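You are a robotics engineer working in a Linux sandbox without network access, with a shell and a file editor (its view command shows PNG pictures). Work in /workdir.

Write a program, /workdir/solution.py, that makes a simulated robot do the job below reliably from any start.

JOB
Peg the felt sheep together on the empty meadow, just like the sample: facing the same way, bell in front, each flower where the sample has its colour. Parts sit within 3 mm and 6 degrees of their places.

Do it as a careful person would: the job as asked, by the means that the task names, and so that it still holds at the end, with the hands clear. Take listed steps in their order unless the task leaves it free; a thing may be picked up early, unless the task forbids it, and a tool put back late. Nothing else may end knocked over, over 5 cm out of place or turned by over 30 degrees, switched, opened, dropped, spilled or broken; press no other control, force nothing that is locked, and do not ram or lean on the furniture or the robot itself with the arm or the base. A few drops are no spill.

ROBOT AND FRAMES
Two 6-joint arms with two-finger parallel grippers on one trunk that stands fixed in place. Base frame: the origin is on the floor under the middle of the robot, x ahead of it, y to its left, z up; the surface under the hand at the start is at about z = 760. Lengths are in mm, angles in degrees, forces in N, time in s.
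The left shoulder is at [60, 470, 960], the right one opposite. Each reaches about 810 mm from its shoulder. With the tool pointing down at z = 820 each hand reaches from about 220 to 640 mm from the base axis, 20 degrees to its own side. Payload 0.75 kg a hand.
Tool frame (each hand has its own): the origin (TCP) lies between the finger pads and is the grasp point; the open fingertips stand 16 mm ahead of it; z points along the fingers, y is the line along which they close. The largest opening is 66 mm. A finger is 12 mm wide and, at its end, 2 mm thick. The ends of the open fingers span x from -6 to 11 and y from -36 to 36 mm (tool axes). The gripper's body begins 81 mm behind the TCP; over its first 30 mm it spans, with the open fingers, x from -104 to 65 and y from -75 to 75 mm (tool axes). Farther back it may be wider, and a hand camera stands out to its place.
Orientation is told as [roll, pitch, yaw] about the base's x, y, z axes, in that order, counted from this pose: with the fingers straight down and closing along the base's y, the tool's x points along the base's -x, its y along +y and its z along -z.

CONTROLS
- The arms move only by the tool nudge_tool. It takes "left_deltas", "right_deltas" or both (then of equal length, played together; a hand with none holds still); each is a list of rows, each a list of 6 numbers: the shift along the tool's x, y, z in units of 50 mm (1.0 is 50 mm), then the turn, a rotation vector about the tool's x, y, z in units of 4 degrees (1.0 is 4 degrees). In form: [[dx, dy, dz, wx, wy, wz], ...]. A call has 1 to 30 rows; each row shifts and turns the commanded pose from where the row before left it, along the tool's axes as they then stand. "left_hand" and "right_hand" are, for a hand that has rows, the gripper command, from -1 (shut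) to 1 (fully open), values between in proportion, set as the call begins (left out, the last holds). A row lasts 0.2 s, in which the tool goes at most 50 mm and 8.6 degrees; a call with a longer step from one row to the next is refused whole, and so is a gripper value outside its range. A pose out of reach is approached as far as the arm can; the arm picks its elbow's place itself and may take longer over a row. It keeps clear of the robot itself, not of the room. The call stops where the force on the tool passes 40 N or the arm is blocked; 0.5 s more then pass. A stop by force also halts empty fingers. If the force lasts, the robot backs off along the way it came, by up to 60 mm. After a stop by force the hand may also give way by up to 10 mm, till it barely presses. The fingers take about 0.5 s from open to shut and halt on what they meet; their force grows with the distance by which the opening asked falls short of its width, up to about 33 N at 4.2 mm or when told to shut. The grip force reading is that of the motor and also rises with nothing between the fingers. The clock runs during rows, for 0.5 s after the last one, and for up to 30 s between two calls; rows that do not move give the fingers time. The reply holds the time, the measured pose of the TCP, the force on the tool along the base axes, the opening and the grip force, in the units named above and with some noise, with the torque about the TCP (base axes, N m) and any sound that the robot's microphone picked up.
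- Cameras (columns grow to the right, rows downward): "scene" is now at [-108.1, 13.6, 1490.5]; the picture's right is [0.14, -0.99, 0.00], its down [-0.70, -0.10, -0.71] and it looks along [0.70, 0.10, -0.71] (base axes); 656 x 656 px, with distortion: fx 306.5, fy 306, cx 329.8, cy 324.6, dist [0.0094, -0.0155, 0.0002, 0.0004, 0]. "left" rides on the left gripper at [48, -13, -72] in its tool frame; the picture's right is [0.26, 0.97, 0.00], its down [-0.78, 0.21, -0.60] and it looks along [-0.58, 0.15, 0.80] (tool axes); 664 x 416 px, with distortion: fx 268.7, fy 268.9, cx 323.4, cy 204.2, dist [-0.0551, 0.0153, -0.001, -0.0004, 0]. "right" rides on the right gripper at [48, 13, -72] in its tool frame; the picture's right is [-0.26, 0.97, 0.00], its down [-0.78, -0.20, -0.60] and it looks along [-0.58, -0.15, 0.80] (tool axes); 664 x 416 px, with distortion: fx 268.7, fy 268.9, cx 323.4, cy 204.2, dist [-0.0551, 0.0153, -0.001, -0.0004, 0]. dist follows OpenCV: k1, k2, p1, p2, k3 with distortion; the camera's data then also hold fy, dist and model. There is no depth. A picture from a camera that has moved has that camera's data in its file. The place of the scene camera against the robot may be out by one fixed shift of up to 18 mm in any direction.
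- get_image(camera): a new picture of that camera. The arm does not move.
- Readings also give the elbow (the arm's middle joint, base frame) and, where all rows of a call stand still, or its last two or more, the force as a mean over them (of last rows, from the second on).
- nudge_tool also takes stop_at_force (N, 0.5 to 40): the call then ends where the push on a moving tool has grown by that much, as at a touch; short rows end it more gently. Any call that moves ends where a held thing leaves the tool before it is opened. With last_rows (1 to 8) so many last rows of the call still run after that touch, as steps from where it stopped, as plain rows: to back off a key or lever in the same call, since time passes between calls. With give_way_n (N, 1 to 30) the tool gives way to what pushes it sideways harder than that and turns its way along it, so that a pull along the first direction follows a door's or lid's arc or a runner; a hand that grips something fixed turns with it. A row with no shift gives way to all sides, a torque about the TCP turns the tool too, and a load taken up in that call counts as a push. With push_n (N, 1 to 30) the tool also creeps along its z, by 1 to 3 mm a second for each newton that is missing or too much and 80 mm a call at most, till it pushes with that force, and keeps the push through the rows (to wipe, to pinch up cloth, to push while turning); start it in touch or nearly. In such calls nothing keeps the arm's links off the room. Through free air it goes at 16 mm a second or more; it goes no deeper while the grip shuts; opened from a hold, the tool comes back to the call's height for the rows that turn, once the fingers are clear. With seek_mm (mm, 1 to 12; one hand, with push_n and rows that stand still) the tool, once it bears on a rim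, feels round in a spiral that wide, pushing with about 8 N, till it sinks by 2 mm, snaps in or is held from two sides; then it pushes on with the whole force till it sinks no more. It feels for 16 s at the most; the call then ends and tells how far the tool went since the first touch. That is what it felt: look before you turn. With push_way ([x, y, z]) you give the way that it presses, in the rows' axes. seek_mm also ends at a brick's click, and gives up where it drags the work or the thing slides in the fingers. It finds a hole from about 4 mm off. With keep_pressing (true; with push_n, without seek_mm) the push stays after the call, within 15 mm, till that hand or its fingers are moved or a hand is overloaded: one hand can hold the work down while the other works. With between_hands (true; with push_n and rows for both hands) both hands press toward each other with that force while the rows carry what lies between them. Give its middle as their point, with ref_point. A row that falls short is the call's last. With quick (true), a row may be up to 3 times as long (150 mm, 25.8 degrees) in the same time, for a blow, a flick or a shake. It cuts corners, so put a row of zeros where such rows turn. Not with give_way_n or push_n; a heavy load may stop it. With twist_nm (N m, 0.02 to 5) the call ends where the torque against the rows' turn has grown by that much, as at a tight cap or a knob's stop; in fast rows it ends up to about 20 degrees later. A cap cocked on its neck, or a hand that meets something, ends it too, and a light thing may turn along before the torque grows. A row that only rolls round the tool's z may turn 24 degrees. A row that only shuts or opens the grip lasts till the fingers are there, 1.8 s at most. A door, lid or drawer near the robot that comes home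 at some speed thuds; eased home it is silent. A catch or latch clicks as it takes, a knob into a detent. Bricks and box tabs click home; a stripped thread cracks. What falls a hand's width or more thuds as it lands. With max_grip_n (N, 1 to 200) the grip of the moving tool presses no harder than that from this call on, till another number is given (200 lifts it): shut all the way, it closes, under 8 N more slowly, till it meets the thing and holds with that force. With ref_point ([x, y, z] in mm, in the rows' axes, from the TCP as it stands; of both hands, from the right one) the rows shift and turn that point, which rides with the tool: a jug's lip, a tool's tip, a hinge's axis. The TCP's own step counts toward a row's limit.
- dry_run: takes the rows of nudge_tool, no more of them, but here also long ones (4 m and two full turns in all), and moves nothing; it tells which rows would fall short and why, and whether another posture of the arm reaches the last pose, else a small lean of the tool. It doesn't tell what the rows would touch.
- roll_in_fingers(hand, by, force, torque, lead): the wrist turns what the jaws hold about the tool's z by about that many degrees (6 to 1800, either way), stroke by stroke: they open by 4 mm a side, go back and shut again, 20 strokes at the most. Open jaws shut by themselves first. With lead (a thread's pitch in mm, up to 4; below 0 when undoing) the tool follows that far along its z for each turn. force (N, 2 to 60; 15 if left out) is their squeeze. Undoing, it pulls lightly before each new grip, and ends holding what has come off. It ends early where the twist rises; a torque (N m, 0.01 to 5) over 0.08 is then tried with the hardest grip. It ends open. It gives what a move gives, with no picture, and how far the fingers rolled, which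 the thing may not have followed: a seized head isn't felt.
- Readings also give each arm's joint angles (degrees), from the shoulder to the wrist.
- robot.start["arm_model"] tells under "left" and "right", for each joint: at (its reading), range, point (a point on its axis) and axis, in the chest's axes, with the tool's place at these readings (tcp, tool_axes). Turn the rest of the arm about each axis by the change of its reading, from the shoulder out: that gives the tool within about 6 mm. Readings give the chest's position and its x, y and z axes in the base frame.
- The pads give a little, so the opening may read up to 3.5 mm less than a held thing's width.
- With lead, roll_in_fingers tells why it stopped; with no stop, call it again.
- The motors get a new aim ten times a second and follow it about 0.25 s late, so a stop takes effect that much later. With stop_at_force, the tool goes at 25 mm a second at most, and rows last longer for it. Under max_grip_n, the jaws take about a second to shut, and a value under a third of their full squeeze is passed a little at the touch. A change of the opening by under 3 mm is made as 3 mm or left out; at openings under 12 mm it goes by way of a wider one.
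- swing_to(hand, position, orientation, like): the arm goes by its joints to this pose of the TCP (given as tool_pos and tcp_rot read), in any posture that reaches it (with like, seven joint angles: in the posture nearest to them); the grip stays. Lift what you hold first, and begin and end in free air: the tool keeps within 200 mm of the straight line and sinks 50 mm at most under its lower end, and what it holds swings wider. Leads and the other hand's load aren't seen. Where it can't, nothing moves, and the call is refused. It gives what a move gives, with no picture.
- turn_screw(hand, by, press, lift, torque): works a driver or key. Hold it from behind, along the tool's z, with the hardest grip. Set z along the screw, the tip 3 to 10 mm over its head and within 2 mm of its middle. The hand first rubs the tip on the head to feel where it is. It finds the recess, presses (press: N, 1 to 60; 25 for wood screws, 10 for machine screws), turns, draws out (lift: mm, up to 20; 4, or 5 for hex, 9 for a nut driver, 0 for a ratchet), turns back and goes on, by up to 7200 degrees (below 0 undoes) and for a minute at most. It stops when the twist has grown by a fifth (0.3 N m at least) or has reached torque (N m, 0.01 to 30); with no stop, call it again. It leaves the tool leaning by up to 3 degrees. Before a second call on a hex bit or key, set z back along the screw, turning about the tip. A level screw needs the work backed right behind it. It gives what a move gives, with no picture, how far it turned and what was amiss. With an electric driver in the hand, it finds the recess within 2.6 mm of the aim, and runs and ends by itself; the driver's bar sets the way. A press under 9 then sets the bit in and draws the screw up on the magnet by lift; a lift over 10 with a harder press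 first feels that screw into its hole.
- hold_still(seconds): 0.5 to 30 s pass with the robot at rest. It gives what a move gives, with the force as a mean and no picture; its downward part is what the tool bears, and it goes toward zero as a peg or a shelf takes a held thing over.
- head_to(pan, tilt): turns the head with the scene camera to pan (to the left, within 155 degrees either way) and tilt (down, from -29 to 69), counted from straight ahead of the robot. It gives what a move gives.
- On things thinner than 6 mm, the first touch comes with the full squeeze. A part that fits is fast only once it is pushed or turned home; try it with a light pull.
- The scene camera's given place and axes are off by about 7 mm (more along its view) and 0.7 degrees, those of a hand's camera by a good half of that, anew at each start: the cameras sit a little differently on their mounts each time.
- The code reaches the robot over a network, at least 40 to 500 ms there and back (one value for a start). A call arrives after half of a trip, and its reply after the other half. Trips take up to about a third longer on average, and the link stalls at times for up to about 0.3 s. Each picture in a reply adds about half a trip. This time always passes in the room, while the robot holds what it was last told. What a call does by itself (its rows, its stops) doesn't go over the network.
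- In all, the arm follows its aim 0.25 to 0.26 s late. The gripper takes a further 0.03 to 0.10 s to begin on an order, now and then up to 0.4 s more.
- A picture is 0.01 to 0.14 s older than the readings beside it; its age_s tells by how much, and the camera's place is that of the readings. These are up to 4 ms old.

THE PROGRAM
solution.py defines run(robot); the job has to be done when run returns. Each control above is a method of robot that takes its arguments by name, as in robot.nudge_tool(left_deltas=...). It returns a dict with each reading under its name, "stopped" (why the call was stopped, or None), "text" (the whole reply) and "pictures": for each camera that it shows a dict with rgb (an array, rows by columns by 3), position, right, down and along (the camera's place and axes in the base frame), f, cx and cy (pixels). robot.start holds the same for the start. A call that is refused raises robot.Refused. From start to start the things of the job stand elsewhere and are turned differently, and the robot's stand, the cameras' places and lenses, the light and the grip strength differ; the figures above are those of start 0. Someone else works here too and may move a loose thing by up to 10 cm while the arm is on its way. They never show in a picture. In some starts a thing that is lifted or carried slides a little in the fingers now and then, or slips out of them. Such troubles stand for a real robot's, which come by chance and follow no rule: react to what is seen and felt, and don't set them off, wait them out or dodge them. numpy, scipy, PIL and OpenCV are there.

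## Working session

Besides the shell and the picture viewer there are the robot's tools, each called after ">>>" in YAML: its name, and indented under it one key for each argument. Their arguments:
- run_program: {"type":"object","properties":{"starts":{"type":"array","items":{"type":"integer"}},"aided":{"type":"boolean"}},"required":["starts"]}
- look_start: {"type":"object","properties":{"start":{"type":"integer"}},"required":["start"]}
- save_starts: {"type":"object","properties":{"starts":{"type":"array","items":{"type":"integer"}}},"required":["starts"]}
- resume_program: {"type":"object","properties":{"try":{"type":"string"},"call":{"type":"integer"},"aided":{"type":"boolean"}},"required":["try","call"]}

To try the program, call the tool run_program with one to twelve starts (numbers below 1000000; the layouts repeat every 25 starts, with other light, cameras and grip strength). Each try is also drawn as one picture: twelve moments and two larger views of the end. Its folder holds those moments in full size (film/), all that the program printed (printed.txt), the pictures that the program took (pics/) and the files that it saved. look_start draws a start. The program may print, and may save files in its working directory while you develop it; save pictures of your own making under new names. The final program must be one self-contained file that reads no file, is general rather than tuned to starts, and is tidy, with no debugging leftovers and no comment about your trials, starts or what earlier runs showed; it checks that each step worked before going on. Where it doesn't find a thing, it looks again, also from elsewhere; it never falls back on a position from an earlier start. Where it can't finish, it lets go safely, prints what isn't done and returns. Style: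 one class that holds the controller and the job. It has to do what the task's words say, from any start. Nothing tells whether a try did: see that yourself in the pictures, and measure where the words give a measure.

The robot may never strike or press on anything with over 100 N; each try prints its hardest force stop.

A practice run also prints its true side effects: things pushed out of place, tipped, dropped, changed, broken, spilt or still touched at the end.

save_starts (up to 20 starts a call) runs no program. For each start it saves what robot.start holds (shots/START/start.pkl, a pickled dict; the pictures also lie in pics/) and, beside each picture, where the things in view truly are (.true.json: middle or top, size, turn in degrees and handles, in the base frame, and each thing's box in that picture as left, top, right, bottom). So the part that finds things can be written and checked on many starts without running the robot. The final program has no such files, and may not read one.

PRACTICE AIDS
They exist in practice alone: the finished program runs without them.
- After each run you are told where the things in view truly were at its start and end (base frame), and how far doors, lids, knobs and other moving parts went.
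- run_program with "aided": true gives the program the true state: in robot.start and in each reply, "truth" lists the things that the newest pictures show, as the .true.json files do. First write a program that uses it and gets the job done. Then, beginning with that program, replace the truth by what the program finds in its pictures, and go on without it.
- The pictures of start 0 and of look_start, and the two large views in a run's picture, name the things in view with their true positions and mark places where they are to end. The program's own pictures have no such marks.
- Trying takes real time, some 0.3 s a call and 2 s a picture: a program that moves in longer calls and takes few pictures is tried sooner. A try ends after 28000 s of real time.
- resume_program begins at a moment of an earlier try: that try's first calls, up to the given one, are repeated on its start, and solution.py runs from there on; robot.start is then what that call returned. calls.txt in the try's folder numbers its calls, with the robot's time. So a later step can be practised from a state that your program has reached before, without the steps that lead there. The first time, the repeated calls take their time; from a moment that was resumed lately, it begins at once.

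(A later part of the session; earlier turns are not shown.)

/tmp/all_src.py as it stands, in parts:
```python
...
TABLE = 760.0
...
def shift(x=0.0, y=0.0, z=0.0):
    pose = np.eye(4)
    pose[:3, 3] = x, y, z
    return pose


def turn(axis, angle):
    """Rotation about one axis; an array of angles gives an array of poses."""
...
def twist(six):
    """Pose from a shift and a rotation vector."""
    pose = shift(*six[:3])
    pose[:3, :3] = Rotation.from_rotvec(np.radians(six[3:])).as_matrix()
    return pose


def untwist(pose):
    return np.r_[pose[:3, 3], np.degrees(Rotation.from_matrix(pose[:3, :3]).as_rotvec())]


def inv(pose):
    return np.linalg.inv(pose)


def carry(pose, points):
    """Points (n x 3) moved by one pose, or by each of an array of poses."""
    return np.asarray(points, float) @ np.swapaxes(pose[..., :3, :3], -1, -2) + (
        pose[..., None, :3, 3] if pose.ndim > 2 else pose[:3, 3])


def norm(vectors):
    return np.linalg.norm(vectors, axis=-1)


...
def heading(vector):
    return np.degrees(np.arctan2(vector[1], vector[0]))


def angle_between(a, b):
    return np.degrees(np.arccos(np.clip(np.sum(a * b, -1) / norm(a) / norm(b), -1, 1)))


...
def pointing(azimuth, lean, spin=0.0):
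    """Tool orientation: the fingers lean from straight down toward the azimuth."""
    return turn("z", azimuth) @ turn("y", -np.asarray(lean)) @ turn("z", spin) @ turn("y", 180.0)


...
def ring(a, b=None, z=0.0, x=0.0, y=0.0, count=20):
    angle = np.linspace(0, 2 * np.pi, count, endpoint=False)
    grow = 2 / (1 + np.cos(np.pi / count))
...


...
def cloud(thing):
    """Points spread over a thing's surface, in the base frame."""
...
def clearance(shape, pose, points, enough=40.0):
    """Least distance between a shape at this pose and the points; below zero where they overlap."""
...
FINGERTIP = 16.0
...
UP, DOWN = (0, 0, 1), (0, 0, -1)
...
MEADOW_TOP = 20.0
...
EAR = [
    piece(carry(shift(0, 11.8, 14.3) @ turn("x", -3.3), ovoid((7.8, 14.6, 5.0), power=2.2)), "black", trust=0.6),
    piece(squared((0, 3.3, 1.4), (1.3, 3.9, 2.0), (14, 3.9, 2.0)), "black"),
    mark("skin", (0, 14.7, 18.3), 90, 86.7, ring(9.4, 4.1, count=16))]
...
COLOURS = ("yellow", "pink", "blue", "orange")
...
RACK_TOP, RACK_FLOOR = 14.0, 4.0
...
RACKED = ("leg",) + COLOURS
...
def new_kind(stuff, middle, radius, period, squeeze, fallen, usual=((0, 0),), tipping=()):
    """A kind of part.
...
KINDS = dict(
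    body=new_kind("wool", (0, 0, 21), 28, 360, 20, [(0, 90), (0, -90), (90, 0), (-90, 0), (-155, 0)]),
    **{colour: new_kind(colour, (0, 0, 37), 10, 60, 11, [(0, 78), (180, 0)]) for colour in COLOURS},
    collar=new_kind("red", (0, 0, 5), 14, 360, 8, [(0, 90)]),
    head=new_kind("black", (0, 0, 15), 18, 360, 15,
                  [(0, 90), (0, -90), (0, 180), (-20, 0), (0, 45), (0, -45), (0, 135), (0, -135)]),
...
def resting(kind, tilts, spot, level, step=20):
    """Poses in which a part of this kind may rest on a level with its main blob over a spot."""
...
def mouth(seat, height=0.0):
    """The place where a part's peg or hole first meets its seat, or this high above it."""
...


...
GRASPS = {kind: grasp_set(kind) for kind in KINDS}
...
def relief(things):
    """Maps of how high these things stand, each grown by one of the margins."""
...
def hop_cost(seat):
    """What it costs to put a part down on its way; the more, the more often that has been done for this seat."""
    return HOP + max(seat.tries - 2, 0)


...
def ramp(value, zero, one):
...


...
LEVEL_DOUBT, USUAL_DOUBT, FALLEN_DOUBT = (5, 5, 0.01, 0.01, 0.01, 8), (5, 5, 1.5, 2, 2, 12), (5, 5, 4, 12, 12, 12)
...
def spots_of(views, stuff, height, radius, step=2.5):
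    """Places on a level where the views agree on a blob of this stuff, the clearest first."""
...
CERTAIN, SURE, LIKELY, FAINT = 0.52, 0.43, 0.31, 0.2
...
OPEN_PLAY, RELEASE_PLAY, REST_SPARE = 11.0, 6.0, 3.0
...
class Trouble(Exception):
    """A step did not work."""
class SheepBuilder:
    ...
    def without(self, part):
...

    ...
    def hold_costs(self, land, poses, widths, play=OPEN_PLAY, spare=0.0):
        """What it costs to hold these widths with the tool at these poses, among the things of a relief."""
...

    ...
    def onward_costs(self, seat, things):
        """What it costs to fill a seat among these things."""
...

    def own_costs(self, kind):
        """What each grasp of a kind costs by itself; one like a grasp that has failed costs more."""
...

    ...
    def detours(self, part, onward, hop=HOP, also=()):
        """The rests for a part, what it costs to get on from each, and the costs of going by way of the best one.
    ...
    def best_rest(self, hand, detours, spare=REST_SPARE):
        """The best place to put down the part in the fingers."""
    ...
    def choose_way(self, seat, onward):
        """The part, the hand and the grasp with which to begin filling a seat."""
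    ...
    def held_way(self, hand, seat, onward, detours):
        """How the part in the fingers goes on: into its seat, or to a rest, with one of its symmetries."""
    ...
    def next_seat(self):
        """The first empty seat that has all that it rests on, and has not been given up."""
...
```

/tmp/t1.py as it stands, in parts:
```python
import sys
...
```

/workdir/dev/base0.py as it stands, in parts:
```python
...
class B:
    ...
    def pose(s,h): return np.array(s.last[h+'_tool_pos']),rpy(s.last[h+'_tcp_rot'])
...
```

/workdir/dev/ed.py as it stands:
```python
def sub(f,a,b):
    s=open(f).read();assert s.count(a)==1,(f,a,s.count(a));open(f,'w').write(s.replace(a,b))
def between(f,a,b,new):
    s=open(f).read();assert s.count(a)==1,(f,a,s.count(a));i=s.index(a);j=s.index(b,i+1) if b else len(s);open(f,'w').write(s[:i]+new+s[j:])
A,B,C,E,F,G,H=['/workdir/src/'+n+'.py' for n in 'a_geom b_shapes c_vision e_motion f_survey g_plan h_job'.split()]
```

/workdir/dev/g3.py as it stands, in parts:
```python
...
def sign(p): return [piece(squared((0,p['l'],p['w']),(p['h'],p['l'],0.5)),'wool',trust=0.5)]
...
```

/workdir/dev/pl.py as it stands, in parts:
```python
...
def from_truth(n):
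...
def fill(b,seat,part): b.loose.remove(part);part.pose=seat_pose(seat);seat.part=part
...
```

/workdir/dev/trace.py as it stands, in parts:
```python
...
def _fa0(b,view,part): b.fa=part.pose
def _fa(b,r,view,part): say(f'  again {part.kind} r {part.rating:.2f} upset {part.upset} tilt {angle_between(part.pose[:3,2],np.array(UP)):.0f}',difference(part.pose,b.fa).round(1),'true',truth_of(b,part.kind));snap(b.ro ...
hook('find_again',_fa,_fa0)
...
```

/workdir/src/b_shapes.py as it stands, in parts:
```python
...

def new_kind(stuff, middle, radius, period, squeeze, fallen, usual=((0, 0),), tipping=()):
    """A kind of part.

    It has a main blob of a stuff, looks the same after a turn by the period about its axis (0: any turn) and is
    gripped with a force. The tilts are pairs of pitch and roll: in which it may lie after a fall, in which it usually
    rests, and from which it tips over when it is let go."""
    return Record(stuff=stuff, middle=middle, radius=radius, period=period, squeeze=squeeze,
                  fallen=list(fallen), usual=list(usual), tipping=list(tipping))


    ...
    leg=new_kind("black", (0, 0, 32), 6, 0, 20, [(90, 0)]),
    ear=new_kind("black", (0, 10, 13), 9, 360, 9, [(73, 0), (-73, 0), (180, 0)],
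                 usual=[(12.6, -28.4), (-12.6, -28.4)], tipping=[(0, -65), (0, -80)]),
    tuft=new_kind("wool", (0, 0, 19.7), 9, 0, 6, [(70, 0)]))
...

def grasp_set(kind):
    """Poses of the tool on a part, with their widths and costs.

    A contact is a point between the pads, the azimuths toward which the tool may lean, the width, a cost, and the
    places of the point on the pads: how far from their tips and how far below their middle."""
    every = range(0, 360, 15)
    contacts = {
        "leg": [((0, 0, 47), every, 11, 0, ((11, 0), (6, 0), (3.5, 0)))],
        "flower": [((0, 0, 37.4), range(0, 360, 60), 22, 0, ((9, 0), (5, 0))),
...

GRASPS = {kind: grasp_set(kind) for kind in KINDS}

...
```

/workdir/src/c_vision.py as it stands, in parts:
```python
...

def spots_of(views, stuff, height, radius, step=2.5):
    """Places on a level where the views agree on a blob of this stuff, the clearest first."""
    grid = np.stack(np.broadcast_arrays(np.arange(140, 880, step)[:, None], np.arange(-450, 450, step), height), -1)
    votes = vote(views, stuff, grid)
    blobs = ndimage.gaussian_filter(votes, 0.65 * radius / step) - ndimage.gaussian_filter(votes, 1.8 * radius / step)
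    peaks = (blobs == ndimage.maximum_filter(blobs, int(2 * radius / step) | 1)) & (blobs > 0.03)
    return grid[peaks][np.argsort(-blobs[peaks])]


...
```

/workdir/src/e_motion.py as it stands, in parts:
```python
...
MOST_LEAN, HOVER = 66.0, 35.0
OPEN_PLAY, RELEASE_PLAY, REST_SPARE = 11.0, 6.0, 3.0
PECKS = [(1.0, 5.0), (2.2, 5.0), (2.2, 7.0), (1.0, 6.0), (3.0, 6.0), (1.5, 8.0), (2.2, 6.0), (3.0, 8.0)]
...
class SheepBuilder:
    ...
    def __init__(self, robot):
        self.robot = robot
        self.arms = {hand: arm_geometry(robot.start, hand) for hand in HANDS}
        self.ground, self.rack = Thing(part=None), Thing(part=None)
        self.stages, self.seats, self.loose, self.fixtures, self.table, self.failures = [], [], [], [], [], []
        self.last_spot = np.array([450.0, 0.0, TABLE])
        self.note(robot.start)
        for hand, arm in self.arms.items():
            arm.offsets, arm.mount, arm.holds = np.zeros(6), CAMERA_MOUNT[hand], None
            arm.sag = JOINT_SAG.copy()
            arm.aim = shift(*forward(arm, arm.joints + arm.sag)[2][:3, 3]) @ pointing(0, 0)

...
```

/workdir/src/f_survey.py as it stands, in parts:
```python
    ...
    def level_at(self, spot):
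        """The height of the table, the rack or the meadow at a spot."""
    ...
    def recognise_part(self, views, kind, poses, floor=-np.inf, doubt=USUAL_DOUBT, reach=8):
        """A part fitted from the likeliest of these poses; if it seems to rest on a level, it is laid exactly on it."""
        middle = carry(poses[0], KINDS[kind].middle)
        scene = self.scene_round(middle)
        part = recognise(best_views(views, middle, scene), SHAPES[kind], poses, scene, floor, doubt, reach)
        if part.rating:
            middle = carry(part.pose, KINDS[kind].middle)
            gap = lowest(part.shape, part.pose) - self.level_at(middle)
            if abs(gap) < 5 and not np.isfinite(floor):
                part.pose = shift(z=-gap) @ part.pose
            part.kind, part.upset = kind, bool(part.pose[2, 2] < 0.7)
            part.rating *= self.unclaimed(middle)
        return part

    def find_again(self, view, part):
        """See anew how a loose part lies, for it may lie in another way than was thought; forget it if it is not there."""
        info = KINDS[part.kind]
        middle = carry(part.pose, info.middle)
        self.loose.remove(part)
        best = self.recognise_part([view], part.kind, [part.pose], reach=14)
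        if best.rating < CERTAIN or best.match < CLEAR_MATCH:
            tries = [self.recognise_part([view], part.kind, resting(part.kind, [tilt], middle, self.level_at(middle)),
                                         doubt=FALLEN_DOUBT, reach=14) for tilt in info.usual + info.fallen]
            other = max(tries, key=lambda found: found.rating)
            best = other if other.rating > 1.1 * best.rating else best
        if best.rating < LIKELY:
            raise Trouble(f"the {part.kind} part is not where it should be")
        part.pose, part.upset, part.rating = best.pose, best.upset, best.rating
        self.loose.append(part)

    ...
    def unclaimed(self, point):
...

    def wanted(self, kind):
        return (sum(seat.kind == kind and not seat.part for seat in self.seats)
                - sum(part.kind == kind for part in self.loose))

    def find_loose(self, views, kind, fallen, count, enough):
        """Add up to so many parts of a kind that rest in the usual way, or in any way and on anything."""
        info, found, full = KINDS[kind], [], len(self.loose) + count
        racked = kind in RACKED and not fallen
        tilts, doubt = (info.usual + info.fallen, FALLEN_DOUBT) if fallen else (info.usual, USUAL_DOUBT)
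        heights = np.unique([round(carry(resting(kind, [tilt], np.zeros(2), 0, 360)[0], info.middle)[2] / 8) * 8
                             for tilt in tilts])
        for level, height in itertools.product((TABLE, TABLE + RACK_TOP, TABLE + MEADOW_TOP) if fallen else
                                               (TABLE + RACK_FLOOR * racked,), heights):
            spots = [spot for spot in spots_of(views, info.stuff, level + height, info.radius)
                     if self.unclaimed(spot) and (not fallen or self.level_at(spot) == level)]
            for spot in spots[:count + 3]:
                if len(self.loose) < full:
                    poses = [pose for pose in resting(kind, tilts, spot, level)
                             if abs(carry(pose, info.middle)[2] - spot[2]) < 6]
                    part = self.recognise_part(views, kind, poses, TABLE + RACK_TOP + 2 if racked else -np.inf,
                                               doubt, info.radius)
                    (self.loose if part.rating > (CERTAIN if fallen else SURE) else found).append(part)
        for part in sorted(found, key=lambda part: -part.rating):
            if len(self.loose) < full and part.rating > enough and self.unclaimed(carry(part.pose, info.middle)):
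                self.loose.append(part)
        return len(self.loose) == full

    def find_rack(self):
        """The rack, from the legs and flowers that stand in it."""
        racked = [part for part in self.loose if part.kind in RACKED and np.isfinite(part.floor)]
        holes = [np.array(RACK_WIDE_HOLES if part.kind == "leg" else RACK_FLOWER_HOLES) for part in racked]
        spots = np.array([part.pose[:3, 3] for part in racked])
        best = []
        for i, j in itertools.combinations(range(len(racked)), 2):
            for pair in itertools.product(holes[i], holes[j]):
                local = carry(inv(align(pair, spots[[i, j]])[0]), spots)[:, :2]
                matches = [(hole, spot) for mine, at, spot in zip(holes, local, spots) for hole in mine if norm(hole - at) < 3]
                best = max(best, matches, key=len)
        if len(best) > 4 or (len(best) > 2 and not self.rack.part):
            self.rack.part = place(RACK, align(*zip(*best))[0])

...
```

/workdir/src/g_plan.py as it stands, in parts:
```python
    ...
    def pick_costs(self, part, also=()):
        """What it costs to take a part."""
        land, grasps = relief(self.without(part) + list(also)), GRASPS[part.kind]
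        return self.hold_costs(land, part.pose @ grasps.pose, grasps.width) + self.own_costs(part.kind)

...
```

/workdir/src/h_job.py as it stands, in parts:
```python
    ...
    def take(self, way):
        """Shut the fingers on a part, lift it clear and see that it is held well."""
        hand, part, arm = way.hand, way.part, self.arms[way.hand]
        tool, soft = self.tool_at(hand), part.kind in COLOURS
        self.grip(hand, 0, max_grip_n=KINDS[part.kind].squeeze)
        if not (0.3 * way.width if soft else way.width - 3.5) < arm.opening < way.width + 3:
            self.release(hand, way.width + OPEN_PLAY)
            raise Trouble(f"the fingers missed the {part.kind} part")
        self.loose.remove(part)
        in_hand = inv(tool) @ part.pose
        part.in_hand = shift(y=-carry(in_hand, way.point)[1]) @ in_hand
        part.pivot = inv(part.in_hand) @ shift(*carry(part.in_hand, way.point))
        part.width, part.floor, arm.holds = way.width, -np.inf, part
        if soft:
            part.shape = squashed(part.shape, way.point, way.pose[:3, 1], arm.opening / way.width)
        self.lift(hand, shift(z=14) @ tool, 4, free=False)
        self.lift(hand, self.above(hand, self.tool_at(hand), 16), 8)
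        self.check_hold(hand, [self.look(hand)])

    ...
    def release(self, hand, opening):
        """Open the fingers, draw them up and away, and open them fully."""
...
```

```bash
cd /workdir && cat > /tmp/e.py <<'EOF'
exec(open('dev/ed.py').read())
between(B,'def grasp_set(kind):','GRASPS = {','''def grasps_at(point, azimuths, width, cost, pads, leans=range(0, 180, 5), frame=np.eye(4)):
    """Grasps with a point between the pads, for a tool that leans toward these azimuths of a frame.

    The pads give places of the point on them, the best first: how far from their tips and how far below their middle."""
    return [(shift(*point) @ frame @ pointing(azimuth, lean) @ shift(-rise, 0, bite - FINGERTIP) @ turn("z", spin),
             point, width, cost + 0.3 * pads.index((bite, rise)))
            for azimuth, lean, (bite, rise), spin in itertools.product(azimuths, leans, pads, (0, 180))]


def ear_grasps():
    """An ear is taken by its width, length or thickness, in its own axes or in those of the table on which it lies."""
    pads, leans = ((6, 0), (4.5, 1), (3.5, 2.5), (3, 0)), range(0, 70, 5)
    rows = (grasps_at((0, 11, 14.4), (90, 270), 15.6, 0, pads)
            + grasps_at((0, 11, 14.4), (77, 103, 257, 283), 16.3, 1.0, pads[:3])
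            + grasps_at((0, 11.8, 14.3), (0, 180), 29, 1.5, pads[1:]))
    for side in (90, -90):
        rows += grasps_at((0, 15, 14.1), (270,), 9.9, 1.0, ((5, 0),), range(-20, 60, 5), turn("y", side))
    for pitch, roll in KINDS["ear"].usual:
        level = turn("y", -pitch) @ turn("x", -roll)
        rows += grasps_at((0, 11, 14.4), (90, 270), 15.6, 1.2, pads[:2], leans, level)
        rows += grasps_at((0, 11.5, 14.4), np.array([90, 270]) - np.sign(pitch) * 12, 16.6, 2.0, pads[:2], leans, level)
        rows += grasps_at((0, 12, 7.8), np.add.outer([0, 180], np.sign(pitch) * np.array([-18, -10, -2, 6, 12])).ravel(),
                          31.3, 2.0, ((2.5, 3.5),), leans, level)
    return rows


def grasp_set(kind):
    """Poses of the tool on a part, with the points between the pads, the widths and the costs."""
    every, rim = range(0, 360, 15), ((3, 0), (3, 3))
    rows = {
        "leg": lambda: grasps_at((0, 0, 47), every, 11, 0, ((11, 0), (6, 0), (3.5, 0))),
        "flower": lambda: (grasps_at((0, 0, 37.4), range(0, 360, 60), 22, 0, ((9, 0), (5, 0)))
                           + grasps_at((0, 0, 37.4), range(30, 360, 60), 23.4, 0.5, ((9, 0), (5, 0)))),
        "body": lambda: sum((grasps_at((x, 0, 24), (0, 180), 55, abs(x) / 30, ((14, 0),)) for x in (0, -10, 10)), []),
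        "collar": lambda: (grasps_at((0, 0, 4.4), [a for a in every if abs(a % 180 - 90) > 35], 30, 0, rim)
                           + grasps_at((0, 0, 4.4), (60, 120, 240, 300), 30, 1.0, rim)
                           + grasps_at((-3.8, 0, 4.4), (90, 270), 37.6, 1.5, rim)),
        "head": lambda: (grasps_at((4, 0, 17), (0, 180), 36, 0, ((11, 0), (6, 0)))
                         + grasps_at((4, 0, 17), (12, -12, 168, 192), 36.5, 0.6, ((11, 0), (6, 0)))
                         + grasps_at((0.5, 0, 13), (90, 270), 55, 1.0, ((8, 0),))),
        "ear": ear_grasps,
        "tuft": lambda: grasps_at((0, 0, 19.7), every, 19.4, 0, ((6.5, 0), (4, 0))),
    }["flower" if kind in COLOURS else kind]()
    return Record(**dict(zip(("pose", "point", "width", "cost"), map(np.array, zip(*rows)))))


''')
# finder
sub(B,'''def new_kind(stuff, middle,''','''def new_kind(stuffs, middle,''')
sub(B,'''It has a main blob of a stuff, looks the same''','''It shows as a blob of one of the stuffs, looks the same''')
sub(B,'''    return Record(stuff=stuff, middle=middle,''','''    return Record(stuffs=stuffs.split(), middle=middle,''')
sub(B,'''ear=new_kind("black", (0, 10, 13), 9''','''ear=new_kind("skin black", (0, 10, 13), 9''')
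sub(B,"tipping=[(0, -65), (0, -80)]","tipping=[(0, -65), (0, -80), (0, 20)]")
between(F,'    def find_loose(','    def find_rack(','''    def candidates(self, views, kind, level, height, count):
        """The clearest unclaimed spots at which a part of a kind may rest on a level, with its middle so much higher."""
        info = KINDS[kind]
        for stuff in info.stuffs:
            spots = (spot for spot in spots_of(views, stuff, level + height, info.radius) if self.unclaimed(spot)
                     and any(abs(self.level_at(point) - level) < 1 or level == TABLE + RACK_FLOOR
                             for point in spot + ring(12, count=4)))
            yield from itertools.islice(spots, count)

    def find_loose(self, views, kind, fallen, count, enough):
        """Add up to so many parts of a kind that rest in the usual way, or in any way and on anything."""
        info, found, full = KINDS[kind], [], len(self.loose) + count
        racked = kind in RACKED and not fallen
        tilts, doubt = (info.usual + info.fallen + info.tipping, FALLEN_DOUBT) if fallen else (info.usual, USUAL_DOUBT)
        heights = np.unique([round(carry(resting(kind, [tilt], np.zeros(2), 0, 360)[0], info.middle)[2] / 8) * 8
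                             for tilt in tilts])
        for level, height in itertools.product((TABLE, TABLE + RACK_TOP, TABLE + MEADOW_TOP) if fallen else
                                               (TABLE + RACK_FLOOR * racked,), heights):
            for spot in self.candidates(views, kind, level, height, count + 3):
                poses = [pose for pose in resting(kind, tilts, spot, level)
                         if abs(carry(pose, info.middle)[2] - spot[2]) < 6]
                part = self.recognise_part(views, kind, poses, TABLE + RACK_TOP + 2 if racked else -np.inf,
                                           doubt, info.radius)
                (self.loose if part.rating > (CERTAIN if fallen else SURE) else found).append(part)
                if len(self.loose) == full:
                    return True
        for part in sorted(found, key=lambda part: -part.rating):
            if len(self.loose) < full and part.rating > enough and self.unclaimed(carry(part.pose, info.middle)):
                self.loose.append(part)
        return len(self.loose) == full

''')
sub(F,"            part.rating *= self.unclaimed(middle)\n","            part.rating *= self.unclaimed(middle) * self.credit(middle)\n")
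sub(F,"    def wanted(self, kind):",'''    def credit(self, point):
        """How far a likeness at a point is believed: less far from the meadow, and where the fingers met nothing."""
        far = ramp(norm(point[:2] - self.ground.part.pose[:2, 3]), 340, 440)
        return 1 - 0.2 * far - 0.2 * any(norm(point - miss) < 20 for miss in self.misses)

    def wanted(self, kind):''')
sub(F,"for tilt in info.usual + info.fallen]\n            other","for tilt in info.usual + info.fallen + info.tipping]\n            other")
sub(E,"self.stages, self.seats, self.loose, self.fixtures, self.table, self.failures = [], [], [], [], [], []","self.stages, self.seats, self.loose, self.fixtures = [], [], [], []\n        self.table, self.failures, self.misses = [], [], []")
sub(H,'''            self.release(hand, way.width + OPEN_PLAY)
            raise Trouble(f"the fingers missed''','''            self.misses += [carry(part.pose, KINDS[part.kind].middle)] * bool(arm.opening < 3)
            self.release(hand, way.width + OPEN_PLAY)
            raise Trouble(f"the fingers missed''')
EOF
python3 /tmp/e.py; grep -n "\.stuff\b" src/f_survey.py src/g_plan.py src/h_job.py
cat >> dev/rep.py <<'EOF'
_state=state
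def state(run,call):
    b=_state(run,call);b.__dict__.setdefault('misses',[]);return b
EOF
python3 /tmp/t4.py | head -50; python3 /tmp/t1.py
```

```text
18
body [ 443. -136.  761.] 0.56 False
yellow [ 296. -114.  765.] 0.67 False
pink [296. -71. 766.] 0.65 False
blue [ 336. -114.  765.] 0.78 False
orange [336. -71. 760.] 0.72 False
collar [ 533. -115.  760.] 0.79 False
head [448. 247. 760.] 0.57 False
leg [334.  48. 760.] 0.43 False
leg [335.  10. 760.] 0.48 False
leg [295.  10. 760.] 0.34 False
ear [379.  45. 763.] 0.58 False
tuft [ 384. -130.  760.] 0.55 False
tuft [ 641. -130.  760.] 0.51 False
ear [677. 397. 770.] 0.46 True
leg [294.  47. 764.] 0.34 False
usual
   36 [388.  25. 769.] -> [384.  31. 769.] tilt 31.0 r 0.58 m 0.83 n 212
   36 [755. 385. 769.] -> [768. 384. 769.] tilt 31.0 r 0.12 m 0.29 n 124
   36 [790. 412. 769.] -> [780. 407. 769.] tilt 30.0 r 0.16 m 0.43 n 139
   36 [838. 440. 769.] -> [834. 435. 769.] tilt 31.0 r 0.11 m 0.31 n 93
   36 [808. 428. 769.] -> [792. 428. 769.] tilt 31.0 r 0.13 m 0.36 n 94
   36 [680. 408. 769.] -> [684. 411. 769.] tilt 31.0 r 0.27 m 0.53 n 100
   36 [158.  92. 769.] -> [160.  93. 769.] tilt 31.0 r 0.14 m 0.19 n 49
   36 [160. -48. 769.] -> [162. -46. 769.] tilt 31.0 r 0.16 m 0.26 n 39
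   36 [700. 335. 769.] -> [705. 341. 769.] tilt 31.0 r 0.27 m 0.51 n 118
   36 [635. 422. 769.] -> [636. 428. 769.] tilt 31.0 r 0.22 m 0.39 n 81
fallen
   90 [755. 385. 769.] -> [769. 391. 770.] tilt 79.0 r 0.14 m 0.42 n 116
   90 [790. 412. 769.] -> [800. 416. 768.] tilt 77.0 r 0.17 m 0.43 n 123
   90 [838. 440. 769.] -> [844. 442. 767.] tilt 75.0 r 0.15 m 0.36 n 81
   90 [808. 428. 769.] -> [803. 421. 767.] tilt 72.0 r 0.13 m 0.25 n 81
   90 [680. 408. 769.] -> [685. 412. 768.] tilt 95.0 r 0.39 m 0.74 n 103
   90 [158.  92. 769.] -> [153.  94. 768.] tilt 165.0 r 0.17 m 0.25 n 29
   90 [160. -48. 769.] -> [156. -47. 767.] tilt 72.0 r 0.18 m 0.28 n 29
   90 [700. 335. 769.] -> [708. 338. 769.] tilt 62.0 r 0.30 m 0.58 n 125
   54 [772. 400. 775.] -> [773. 396. 774.] tilt 5.0 r 0.18 m 0.41 n 138
   54 [ 540. -115.  775.] -> [ 535. -113.  777.] tilt 31.0 r 0.18 m 0.24 n 177
   54 [792. 418. 775.] -> [778. 412. 776.] tilt 22.0 r 0.14 m 0.38 n 104
   54 [670. 398. 775.] -> [674. 399. 773.] tilt 53.0 r 0.31 m 0.59 n 91
   54 [160.  90. 775.] -> [161.  86. 774.] tilt 61.0 r 0.16 m 0.24 n 38
   54 [270.  72. 775.] -> [272.  81. 775.] tilt 20.0 r 0.57 m 0.81 n 154
18 black sheep ear [283.0, 84.0, 773.0] 24
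[[ 255.  288.  279.  211.  223.  224.  245.  303.  259.  271.  272.  291.  297.  261.  338.  258.  272.  266.  246.  281.  266.  279.  261.  243.  243.]
 [ 606.  636.  577.  665.  601.  494.  666.  539.  671.  743.  595.  679.  685.  621.  516.  593.  611.  632.  645.  611.  579.  648.  574.  634.  554.]
 [-168. -194. -238. -233. -191. -226. -202. -241. -208. -169. -237. -212. -269. -215. -226. -321. -267. -228. -135. -307. -336. -312. -243. -220. -205.]
 [ 193.  210.  112.  142.  190.  159.  184.  173.  206.  247.  214.  168.  160.  182.  135.   92.  143.  165.  246.  201.  101.  166.  167.  180.  118.]]
9 [642. 250. 763.] yaw -12 best [0.6 inf] with sheep [0.6 inf] reach ok [210   0] room ok 864 table only 888 meadow [588. -15.]
9 [738. 178. 763.] yaw 71 best [6.1 inf] with sheep [6.1 inf] reach ok [3 0] room ok 829 table only 889 meadow [588. -15.]
11 [587. -82. 763.] yaw -33 best [inf 3.4] with sheep [inf 3.4] reach ok [  0 100] room ok 713 table only 823 meadow [607.  26.]
11 [664. 172. 763.] yaw -16 best [1.1 inf] with sheep [1.1 inf] reach ok [149   0] room ok 849 table only 850 meadow [607.  26.]
12 [507. -36. 763.] yaw -155 best [inf 0.7] with sheep [inf 2.4] reach ok [103 430] room ok 457 table only 722 meadow [ 552. -106.]
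12 [692. 174. 763.] yaw -116 best [ 3. inf] with sheep [ 3. inf] reach ok [61  0] room ok 842 table only 897 meadow [ 552. -106.]
18 [388.  46. 763.] yaw -84 best [0.1 0.9] with sheep [0.9 1.8] reach ok [762 539] room ok 502 table only 817 meadow [492.  45.]
18 [271.  74. 763.] yaw 38 best [inf inf] with sheep [inf inf] reach ok [837 257] room ok 0 table only 894 meadow [492.  45.]
19 [570. 166. 763.] yaw 139 best [0.3 inf] with sheep [0.3 inf] reach ok [684   0] room ok 773 table only 883 meadow [537. -31.]
19 [620. 214. 763.] yaw -124 best [2.2 inf] with sheep [2.2 inf] reach ok [177   0] room ok 791 table only 859 meadow [537. -31.]
23 [643.  84. 763.] yaw -126 best [ 3. inf] with sheep [ 3. inf] reach ok [63  0] room ok 772 table only 827 meadow [503. -42.]
23 [585.  99. 763.] yaw -128 best [2.4 inf] with sheep [2.4 inf] reach ok [143   0] room ok 636 table only 788 meadow [503. -42.]
```

```bash
cd /workdir && cat > /tmp/e.py <<'EOF'
exec(open('dev/ed.py').read())
sub(C,"def spots_of(views, stuff, height, radius, step=2.5):","def spots_of(views, stuff, height, radius, credit=lambda spots: 1, step=2.5):")
sub(C,"    return grid[peaks][np.argsort(-blobs[peaks])]","    return grid[peaks][np.argsort(-blobs[peaks] * credit(grid[peaks]) ** 4)]")
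sub(F,'''            spots = (spot for spot in spots_of(views, stuff, level + height, info.radius) if self.unclaimed(spot)
                     and any(''','''            spots = (spot for spot in spots_of(views, stuff, level + height, info.radius, self.credit)
                     if self.unclaimed(spot) and any(''')
sub(F,'''abs(self.level_at(point) - level) < 1 or level == TABLE + RACK_FLOOR
                             for point in spot + ring(12, count=4)))''','''level in (self.level_at(point), TABLE + RACK_FLOOR)
                                                     for point in spot + ring(12, count=4)))''')
between(F,"    def credit(self, point):","    def wanted(",'''    def credit(self, points):
        """How far a likeness at these points is believed: less far from the meadow, and where the fingers met nothing."""
        far = ramp(norm(points[..., :2] - self.ground.part.pose[:2, 3]), 340, 440)
        return 1 - 0.2 * far - 0.2 * np.any([norm(points - miss) < 20 for miss in self.misses], 0)

''')
EOF
python3 /tmp/e.py; python3 /tmp/t4.py | sed -n 17,50p | cut -c1-100
cat > /tmp/t7.py <<'EOF'
exec(open('/workdir/dev/rep.py').read())
def lean(P): return angle_between(P[:3,2],np.array(DOWN))
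b=state('023_start6',777)
for p in b.loose:
    if p.kind=='ear': p.shape=EAR
seat=b.next_seat();print(seat.kind,seat.tries,[(p.kind,p.pose[:3,3].round()) for p in b.loose])
on=b.onward_costs(seat,b.things);g=GRASPS['ear']
ok=np.flatnonzero(np.isfinite(on).any(0));print(len(ok))
for k in ok[np.argsort((on.min(0)+g.cost)[ok])][:12]: print(k,on[:,k].round(1),g.cost[k],g.width[k],'lean',lean(g.pose[k]).round(),'z',g.pose[k][:3,2].round(2))
part=[p for p in b.loose if p.kind=='ear'][0]
t=time.time();d=b.detours(part,on,hop_cost(seat));print(time.time()-t,len(d.rests))
for k in np.argsort(d.values)[:8]: print(d.values[k].round(1),untwist(d.rests[k].pose).round(),bool(d.rests[k].seat))
w=b.choose_way(seat,on);print(w.hand,w.cost,lean(w.pose),w.width,bool(w.detours))
EOF
python3 /tmp/t7.py
```

```text
usual
   36 [388.  25. 769.] -> [384.  31. 769.] tilt 31.0 r 0.58 m 0.83 n 212
   36 [755. 385. 769.] -> [768. 384. 769.] tilt 31.0 r 0.12 m 0.29 n 124
   36 [790. 412. 769.] -> [780. 407. 769.] tilt 30.0 r 0.16 m 0.43 n 139
   36 [838. 440. 769.] -> [834. 435. 769.] tilt 31.0 r 0.11 m 0.31 n 93
   36 [560. 432. 769.] -> [563. 442. 769.] tilt 31.0 r 0.21 m 0.46 n 44
   36 [158.  92. 769.] -> [160.  93. 769.] tilt 31.0 r 0.14 m 0.19 n 49
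   36 [160. -48. 769.] -> [162. -46. 769.] tilt 31.0 r 0.16 m 0.26 n 39
   36 [270.  72. 769.] -> [271.  78. 769.] tilt 31.0 r 0.36 m 0.53 n 119
   36 [552. 285. 769.] -> [561. 291. 769.] tilt 31.0 r 0.26 m 0.50 n 133
   36 [700. 335. 769.] -> [705. 341. 769.] tilt 31.0 r 0.27 m 0.51 n 118
fallen
   90 [755. 385. 769.] -> [769. 391. 770.] tilt 79.0 r 0.14 m 0.42 n 116
   90 [790. 412. 769.] -> [800. 416. 768.] tilt 77.0 r 0.17 m 0.43 n 123
   90 [838. 440. 769.] -> [844. 442. 767.] tilt 75.0 r 0.15 m 0.36 n 81
   90 [560. 432. 769.] -> [563. 442. 769.] tilt 26.0 r 0.21 m 0.47 n 43
   90 [158.  92. 769.] -> [153.  94. 768.] tilt 165.0 r 0.17 m 0.25 n 29
   90 [160. -48. 769.] -> [156. -47. 767.] tilt 72.0 r 0.18 m 0.28 n 29
   90 [270.  72. 769.] -> [272.  81. 775.] tilt 19.0 r 0.56 m 0.80 n 158
18 black sheep ear [283.0, 84.0, 773.0] 24
[[ 255.  288.  279.  211.  223.  224.  245.  303.  259.  271.  272.  291.  297.  261.  338.  258.  2
 [ 606.  636.  577.  665.  601.  494.  666.  539.  671.  743.  595.  679.  685.  621.  516.  593.  6
 [-168. -194. -238. -233. -191. -226. -202. -241. -208. -169. -237. -212. -269. -215. -226. -321. -2
 [ 193.  210.  112.  142.  190.  159.  184.  173.  206.  247.  214.  168.  160.  182.  135.   92.  1
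ear 3 [('tuft', array([669.,  51., 760.])), ('ear', array([462., 100., 764.]))]
92
368 [1.5 inf] 0.0 15.6 lean 50.0 z [-0.   -0.77 -0.64]
369 [1.6 inf] 0.0 15.6 lean 50.0 z [-0.   -0.77 -0.64]
360 [1.7 inf] 0.0 15.6 lean 45.0 z [-0.   -0.71 -0.71]
370 [1.5 inf] 0.3 15.6 lean 50.0 z [-0.   -0.77 -0.64]
371 [1.6 inf] 0.3 15.6 lean 50.0 z [-0.   -0.77 -0.64]
376 [1.9 inf] 0.0 15.6 lean 55.0 z [-0.   -0.82 -0.57]
362 [1.7 inf] 0.3 15.6 lean 45.0 z [-0.   -0.71 -0.71]
372 [1.4 inf] 0.6 15.6 lean 50.0 z [-0.   -0.77 -0.64]
377 [ 2. inf] 0.0 15.6 lean 55.0 z [-0.   -0.82 -0.57]
373 [1.5 inf] 0.6 15.6 lean 50.0 z [-0.   -0.77 -0.64]
361 [2.1 inf] 0.0 15.6 lean 45.0 z [-0.   -0.71 -0.71]
364 [1.6 inf] 0.6 15.6 lean 45.0 z [-0.   -0.71 -0.71]
25.228928804397583 480
8.4 [489.  72. 765.   0.   0.  15.] True
8.4 [489.  72. 765.  -0.   0. -15.] True
8.4 [489.  72. 765.  -0.   0.  -0.] True
8.4 [434.  74. 765.  -0.  -0.  90.] True
8.4 [434.  74. 765.   0.   0.  15.] True
8.4 [434.  74. 765.  -0.   0.  -0.] True
8.4 [434.  74. 765.  -0.   0. -15.] True
8.4 [434.  74. 765.  -0.   0. -30.] True
left 10.958189838554897 0.0 15.6 True
```

```bash
cd /workdir && sed -n '/SEAT ear 13 try 1/,$p' runs/023_start6/notes.txt | egrep "SEAT|pick|hold|onward|DONE|detours" ; cat >> /tmp/t7.py <<'EOF'
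rng=np.random.default_rng(0)
b.loose.remove(part);b.arms[w.hand].holds=part;part.width=w.width
for k in range(6):
    part.in_hand=inv(w.pose)@twist(rng.normal(size=6)*[1,1,1,2,2,2]*(k>0))
    r=b.best_rest(w.hand,w.detours);i=[j for j,x in enumerate(w.detours.rests) if x is r.rest][0]
    print(round(r.cost,1),w.detours.values[i].round(1),untwist(r.rest.pose).round())
EOF
python3 /tmp/t7.py | tail -6
```

```text
[t1526 c723] SEAT ear 13 try 1
  detours 912 best 7.3 in 35s
[t1526 c723]  pick ear left lean 50/22 w 29.0 cost 11.3 rest [564. 174. 763.]
  hold [ -2.2  -0.1  -0.4  10.  -10.4 -11.8] 27.6
  onward 16.2 (array([582., 154., 763., -63.,  53.,  85.]), False)
[t1605 c744] SEAT ear 13 try 2
  detours 912 best 7.3 in 33s
[t1605 c744]  pick ear left lean 40/33 w 29.0 cost 10.4 rest [582. 154. 764.]
  hold [ 0.5 -0.2 -0.7  9.1  1.8  6.5] 28.5
  onward 9.9 (array([462., 100., 765.,   0.,   0., -16.]), True)
  DONE ear [1.2 3.2] m 0.68
[t1702 c777] SEAT ear 13 try 3
  detours 480 best 8.3 in 29s
[t1702 c777]  pick ear left lean 0/3 w 15.6 cost 10.3 rest [462. 100. 764.]
  hold [ 0. -0.  0.  0. -0.  0.] 14.9
  onward 9.0 (array([461., 100., 765.,   0.,   0.,  15.]), True)
  DONE ear [1.5 2.2] m 0.56
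[t1794 c811] SEAT ear 13 try 4
  detours 480 best 9.3 in 25s
[t1794 c811]  pick ear left lean 0/1 w 15.6 cost 11.4 rest [461. 100. 764.]
  hold [-0. -0.  0.  0. -0.  0.] 14.9
  onward 9.7 (array([436.,  73., 765.,  -0.,   0.,  76.]), True)
  DONE ear [1.2 3.2] m 0.59
[t1890 c847] SEAT ear 13 try 5
  detours 480 best 10.3 in 24s
[t1890 c847]  pick ear left lean 0/3 w 15.6 cost 12.7 rest [435.  72. 764.]
  hold [ 0.  0. -0.  0.  0.  0.] 14.9
  onward 10.7 (array([461., 100., 765.,   0.,  -0., -14.]), True)
  DONE ear [1.5 0.7] m 0.68
8.8 8.4 [461. 100. 765.  -0.   0.  -0.]
8.6 8.4 [434.  74. 765.  -0.  -0.  90.]
8.6 8.4 [461. 100. 765.  -0.  -0.  90.]
9.1 8.4 [461. 100. 765.  -0.   0.  -0.]
8.6 8.4 [434.  74. 765.  -0.  -0.  90.]
8.9 8.4 [461. 100. 765.  -0.   0. -15.]
```

```bash
cd /workdir && cat > /tmp/e.py <<'EOF'
exec(open('dev/ed.py').read())
sub(G,'''        """What it costs to take a part."""
        land, grasps = relief(self.without(part) + list(also)), GRASPS[part.kind]
        return self.hold_costs(land, part.pose @ grasps.pose, grasps.width) + self.own_costs(part.kind)''','''        """What it costs to take a part; the fingertips may come to rest on what it lies on."""
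        land, grasps = relief(self.without(part) + list(also)), GRASPS[part.kind]
        return self.hold_costs(land, part.pose @ grasps.pose, grasps.width, spare=PICK_SPARE) + self.own_costs(part.kind)''')
sub(E,"OPEN_PLAY, RELEASE_PLAY, REST_SPARE = 11.0, 6.0, 3.0","OPEN_PLAY, RELEASE_PLAY = 11.0, 6.0\nPICK_SPARE, REST_SPARE = 1.5, 3.0")
EOF
python3 /tmp/e.py; python3 /tmp/t7.py | sed -n '$!d;p' ; python3 /tmp/t7.py | grep "^left\|^right"
cat > dev/pf.py <<'EOF'
import sys
ARGS=sys.argv[1:];sys.argv=sys.argv[:1];__name__='x'
exec(open('/workdir/dev/pl.py').read())
rng=np.random.default_rng(int(ARGS[0]))
for kind in ARGS[1:]:
  for tilt in KINDS[kind].fallen+([KINDS[kind].usual[0]] if kind=='ear' else []):
    for rep in range(2):
        n=rng.integers(25);b=from_truth(n)
        seat=[s for s in b.seats if s.kind==kind][-1 if kind!='tuft' else rng.integers(2)]
        for s in b.seats[:b.seats.index(seat)]: fill(b,s,[p for p in b.loose if p.kind==s.kind][0])
        part=[p for p in b.loose if p.kind==kind][0];part.floor=-np.inf
        pts=np.concatenate([cloud(t) for t in b.without(part)])
        for _ in range(500):
            spot=mouth(seat)+np.r_[rng.normal(size=2)*60,0];lv=b.level_at(spot);P=resting(kind,[tilt],spot,lv,7);part.pose=P[rng.integers(len(P))]
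            if clearance(part.shape,shift(z=1)@part.pose,pts)>0: break
        part.upset=bool(part.pose[2,2]<.7);txt=f'{kind} {tilt} n{n} at {part.pose[:3,3].round()} lv {lv}: ';t0=time.time()
        on=b.onward_costs(seat,b.things)
        b.loose=[p for p in b.loose if p.kind!=kind or p is part]
        for _ in range(6):
            seat.tries+=1;w=b.choose_way(seat,on)
            txt+=f' {w.hand[0].upper()}{lean(part.pose@w.pose):.0f}w{w.width:.0f}:{w.cost:.1f}'
            if not np.isfinite(w.cost): break
            arm=b.arms[w.hand];arm.holds=part;part.in_hand=inv(w.pose)@twist(rng.normal(size=6)*[.7,.3,.7,2,3,2]);part.width=w.width;b.loose.remove(part)
            then=b.held_way(w.hand,seat,on,w.detours);arm.holds=None;b.loose.append(part)
            if not np.isfinite(then.cost): txt+=' NOWHERE';break
            if then.rest.seat is seat: txt+=' OK';break
            part.pose=then.rest.pose
            if not then.rest.steady: part.pose=resting(kind,[KINDS[kind].usual[0]],carry(part.pose,KINDS[kind].middle),TABLE,1)[round(heading(part.pose[:2,0]))%360];txt+='tip'
            part.upset=bool(part.pose[2,2]<.7)
            txt+=('^' if then.rest.seat else '~')+f'{angle_between(part.pose[:3,2],np.array(UP)):.0f}'
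        print(txt,f'{time.time()-t0:.0f}s',flush=True)
EOF
(timeout 560 python3 dev/pf.py 1 ear > /tmp/pf_a.txt 2>&1 & timeout 560 python3 dev/pf.py 1 yellow leg tuft collar body head > /tmp/pf_b.txt 2>&1; wait); cat /tmp/pf_a.txt /tmp/pf_b.txt
```

```text
left 5.500862176069542 50.00000000000001 15.6 False
left 5.500862176069542 50.00000000000001 15.6 False
ear (73, 0) n11 at [660.  71. 783.] lv 780.0:  L73w16:inf 1s
ear (73, 0) n20 at [ 601. -109.  783.] lv 780.0:  L73w16:inf 0s
ear (-73, 0) n6 at [635.  -6. 784.] lv 780.0:  L73w16:inf 0s
ear (-73, 0) n2 at [608. -19. 784.] lv 780.0:  L73w16:inf 0s
ear (180, 0) n20 at [ 605. -121.  799.] lv 780.0:  L180w16:inf 1s
ear (180, 0) n10 at [519. -96. 799.] lv 780.0:  L180w16:inf 0s
ear (12.6, -28.4) n18 at [491. 125. 763.] lv 760.0:  L45w16:1.8 OK 1s
ear (12.6, -28.4) n24 at [539. -54. 763.] lv 760.0:  R30w16:1.9 OK 1s
yellow (0, 78) n11 at [509. 137. 777.] lv 774.0:  L33w23:2.3 OK 1s
yellow (0, 78) n10 at [606. -86. 763.] lv 760.0:  L78w22:inf 0s
yellow (180, 0) n9 at [575.  13. 823.] lv 780.0:  L180w22:inf 0s
yellow (180, 0) n0 at [ 642. -248.  803.] lv 760.0:  L180w22:inf 4s
leg (90, 0) n18 at [507.  20. 786.] lv 780.0:  R38w11:3.2 OK 1s
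leg (90, 0) n4 at [471. -77. 766.] lv 760.0:  R25w11:11.9 OK 22s
tuft (70, 0) n6 at [590. -87. 763.] lv 760.0:  R35w19:1.5 OK 1s
tuft (70, 0) n7 at [403. -47. 783.] lv 780.0:  L70w19:inf 0s
collar (0, 90) n16 at [ 520. -100.  795.] lv 780.0:  R56w30:9.5~0 R35w30:3.0 OK 15s
collar (0, 90) n7 at [358. -10. 775.] lv 760.0:  R31w30:14.8~90 R45w38:8.1~0 R20w30:2.1 OK 35s
body (0, 90) n16 at [ 513. -169.  788.] lv 760.0:  L90w55:inf 0s
body (0, 90) n1 at [ 475. -188.  788.] lv 760.0:  L90w55:inf 0s
body (0, -90) n11 at [781. -51. 788.] lv 760.0:  L90w55:inf 0s
body (0, -90) n5 at [ 537. -105.  788.] lv 760.0:  L90w55:inf 0s
body (90, 0) n14 at [468. 212. 804.] lv 760.0:  L40w55:2.8 OK 0s
body (90, 0) n18 at [400. 105. 804.] lv 760.0:  R45w55:5.7~0 L30w55:1.2 OK 5s
body (-90, 0) n7 at [ 479. -191.  804.] lv 760.0:  R30w55:4.1 OK 5s
body (-90, 0) n7 at [ 575. -115.  804.] lv 760.0:  L60w55:8.5~0 R10w55:0.2 OK 6s
body (-155, 0) n11 at [508.  49. 837.] lv 760.0:  L30w55:11.7~90 R45w55:6.4~0 L45w55:2.2 OK 9s
body (-155, 0) n0 at [ 530. -144.  837.] lv 760.0:  R35w55:7.2~90 L45w55:1.9 OK 3s
head (0, 90) n3 at [ 557. -113.  778.] lv 760.0:  R45w55:6.9~0 R40w36:1.7 OK 9s
head (0, 90) n11 at [620.  92. 778.] lv 760.0:  L90w36:inf 0s
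head (0, -90) n16 at [679. -81. 778.] lv 760.0:  L90w36:inf 0s
head (0, -90) n1 at [ 601. -129.  778.] lv 760.0:  R40w55:10.8~90 L40w55:3.3 OK 11s
head (0, 180) n21 at [ 632. -167.  795.] lv 760.0:  R35w36:19.6~180 R45w55:13.5~90 R45w55:7.3~0 R35w36:1.2 OK 38s
head (0, 180) n4 at [637. -69. 795.] lv 760.0:  L180w36:inf 0s
head (-20, 0) n15 at [517. -73. 768.] lv 760.0:  R10w36:4.0 OK 1s
head (-20, 0) n18 at [597.  65. 768.] lv 760.0:  L20w36:inf 0s
head (0, 45) n15 at [ 522. -256.  767.] lv 760.0:  L45w36:inf 0s
head (0, 45) n20 at [ 599. -198.  767.] lv 760.0:  R15w55:3.3 OK 0s
head (0, -45) n13 at [634. -99. 768.] lv 760.0:  L45w36:inf 0s
head (0, -45) n24 at [346.  56. 768.] lv 760.0:  L10w55:3.3 OK 0s
head (0, 135) n15 at [ 583. -144.  810.] lv 780.0:  L135w36:inf 0s
head (0, 135) n24 at [490.  64. 790.] lv 760.0:  L10w55:12.8~90 R30w55:7.4~0 L15w36:0.3 OK 26s
head (0, -135) n22 at [597.  51. 810.] lv 780.0:  L135w36:inf 0s
head (0, -135) n15 at [ 623. -171.  790.] lv 760.0:  L135w36:inf 0sTraceback (most recent call last):
  File "/tmp/t7.py", line 18, in <module>
    r=b.best_rest(w.hand,w.detours);i=[j for j,x in enumerate(w.detours.rests) if x is r.rest][0]
  File "/tmp/all_src.py", line 1673, in best_rest
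    for rest, value in zip(detours.rests, np.minimum(detours.values, 30)):
                           ^^^^^^^^^^^^^
AttributeError: 'NoneType' object has no attribute 'rests'
Traceback (most recent call last):
  File "/tmp/t7.py", line 18, in <module>
    r=b.best_rest(w.hand,w.detours);i=[j for j,x in enumerate(w.detours.rests) if x is r.rest][0]
  File "/tmp/all_src.py", line 1673, in best_rest
    for rest, value in zip(detours.rests, np.minimum(detours.values, 30)):
                           ^^^^^^^^^^^^^
AttributeError: 'NoneType' object has no attribute 'rests'
```

```bash
cd /workdir && grep -l "left the tool" runs/*/notes.txt runs/*/printed.txt runs/*/calls.txt 2>/dev/null; grep -B8 -A1 "left the tool" runs/023_start12/notes.txt | cut -c1-200 | head -40; ls runs/023_start12; grep -i "side effect\|dropped\|moved" runs/023_start*/printed.txt | head -20
```

```text
runs/019_start2/notes.txt
runs/023_start12/notes.txt
[t1023 c498] SEAT ear 12 try 1
[t1023 c498]  pick ear right lean 20/20 w 16.5 cost 4.2  [505. -34. 763.]
  spot r 0.66 m 0.89 n 87 [-0.1 -0.2  1.7  0.5 -0.3 -0.1]
  spot r 0.48 m 0.76 n 110 [-0.  -0.5  1.4 -0.1 -0.2 -0.1]
   edge [-0.6 -0.3  1.1] dz -2.0 F [-1.6, -2.1, 0.0]
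[t1055 c509]   grip 14.2 6.0 F [-0.3, 0.2, 0.0] q [  48.   52.   64.  -14.   49. -133.]
  hold [-0.6  0.1  0.1  3.1 -2.3  3.7] 14.2
  onward 1.2 False
   STOPPED 514 stopped in row 12 (right hand): the held thing left the tool; the commanded pose is now the measured one
TROUBLE the ear part slipped out of the fingers
--
[t1183 c544] LETGO {'left': (66.0, False), 'right': (65.8, False)}
[t1243 c566] STOCK ############... [('ear', 0.46)] missing []
[t1243 c566] SEAT ear 12 try 3
  detours 480 best 7.8 in 42s
[t1243 c566]  pick ear left lean 40/49 w 23.7 cost 12.0 rest [693. 172. 762.]
  spot r 0.37 m 0.52 n 91 [ 3.3  0.5  0.   1.1  1.4 -2.3]
  spot r 0.29 m 0.42 n 118 [-0.5  0.4 -0.4 -0.2  0.3  0. ]
   edge [-0.4 -0.5 -0.5] dz -2.0 F [0.0, 0.2, -0.4]
   STOPPED 577 stopped in row 3 (left hand): the held thing left the tool; the commanded pose is now the measured one
[t1298 c577]   grip 6.5 0.1 F [0.1, -1.0, -0.5] q [  29.   60.   59.  -37.   22. -123.]
--
TROUBLE the ear part has nowhere to go
the ear part has nowhere to go; looking again
[t1531 c643] LETGO {'left': (10.2, True), 'right': (65.8, False)}
  hold [ 0.6  0.1  0.7 -0.2  5.2 -1.3] 10.2
  detours 480 best 6.8 in 31s
TROUBLE the ear part has nowhere to go
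TROUBLE the left arm cannot reach
TROUBLE the left arm cannot reach
   STOPPED 646 stopped in row 10 (left hand): the held thing left the tool; the commanded pose is now the measured one
TROUBLE the ear part slipped out of the fingers
calls.txt
extra.pkl
film
film.png
log.pkl
notes.txt
pics
printed.txt
solution.py
states.pkl
```

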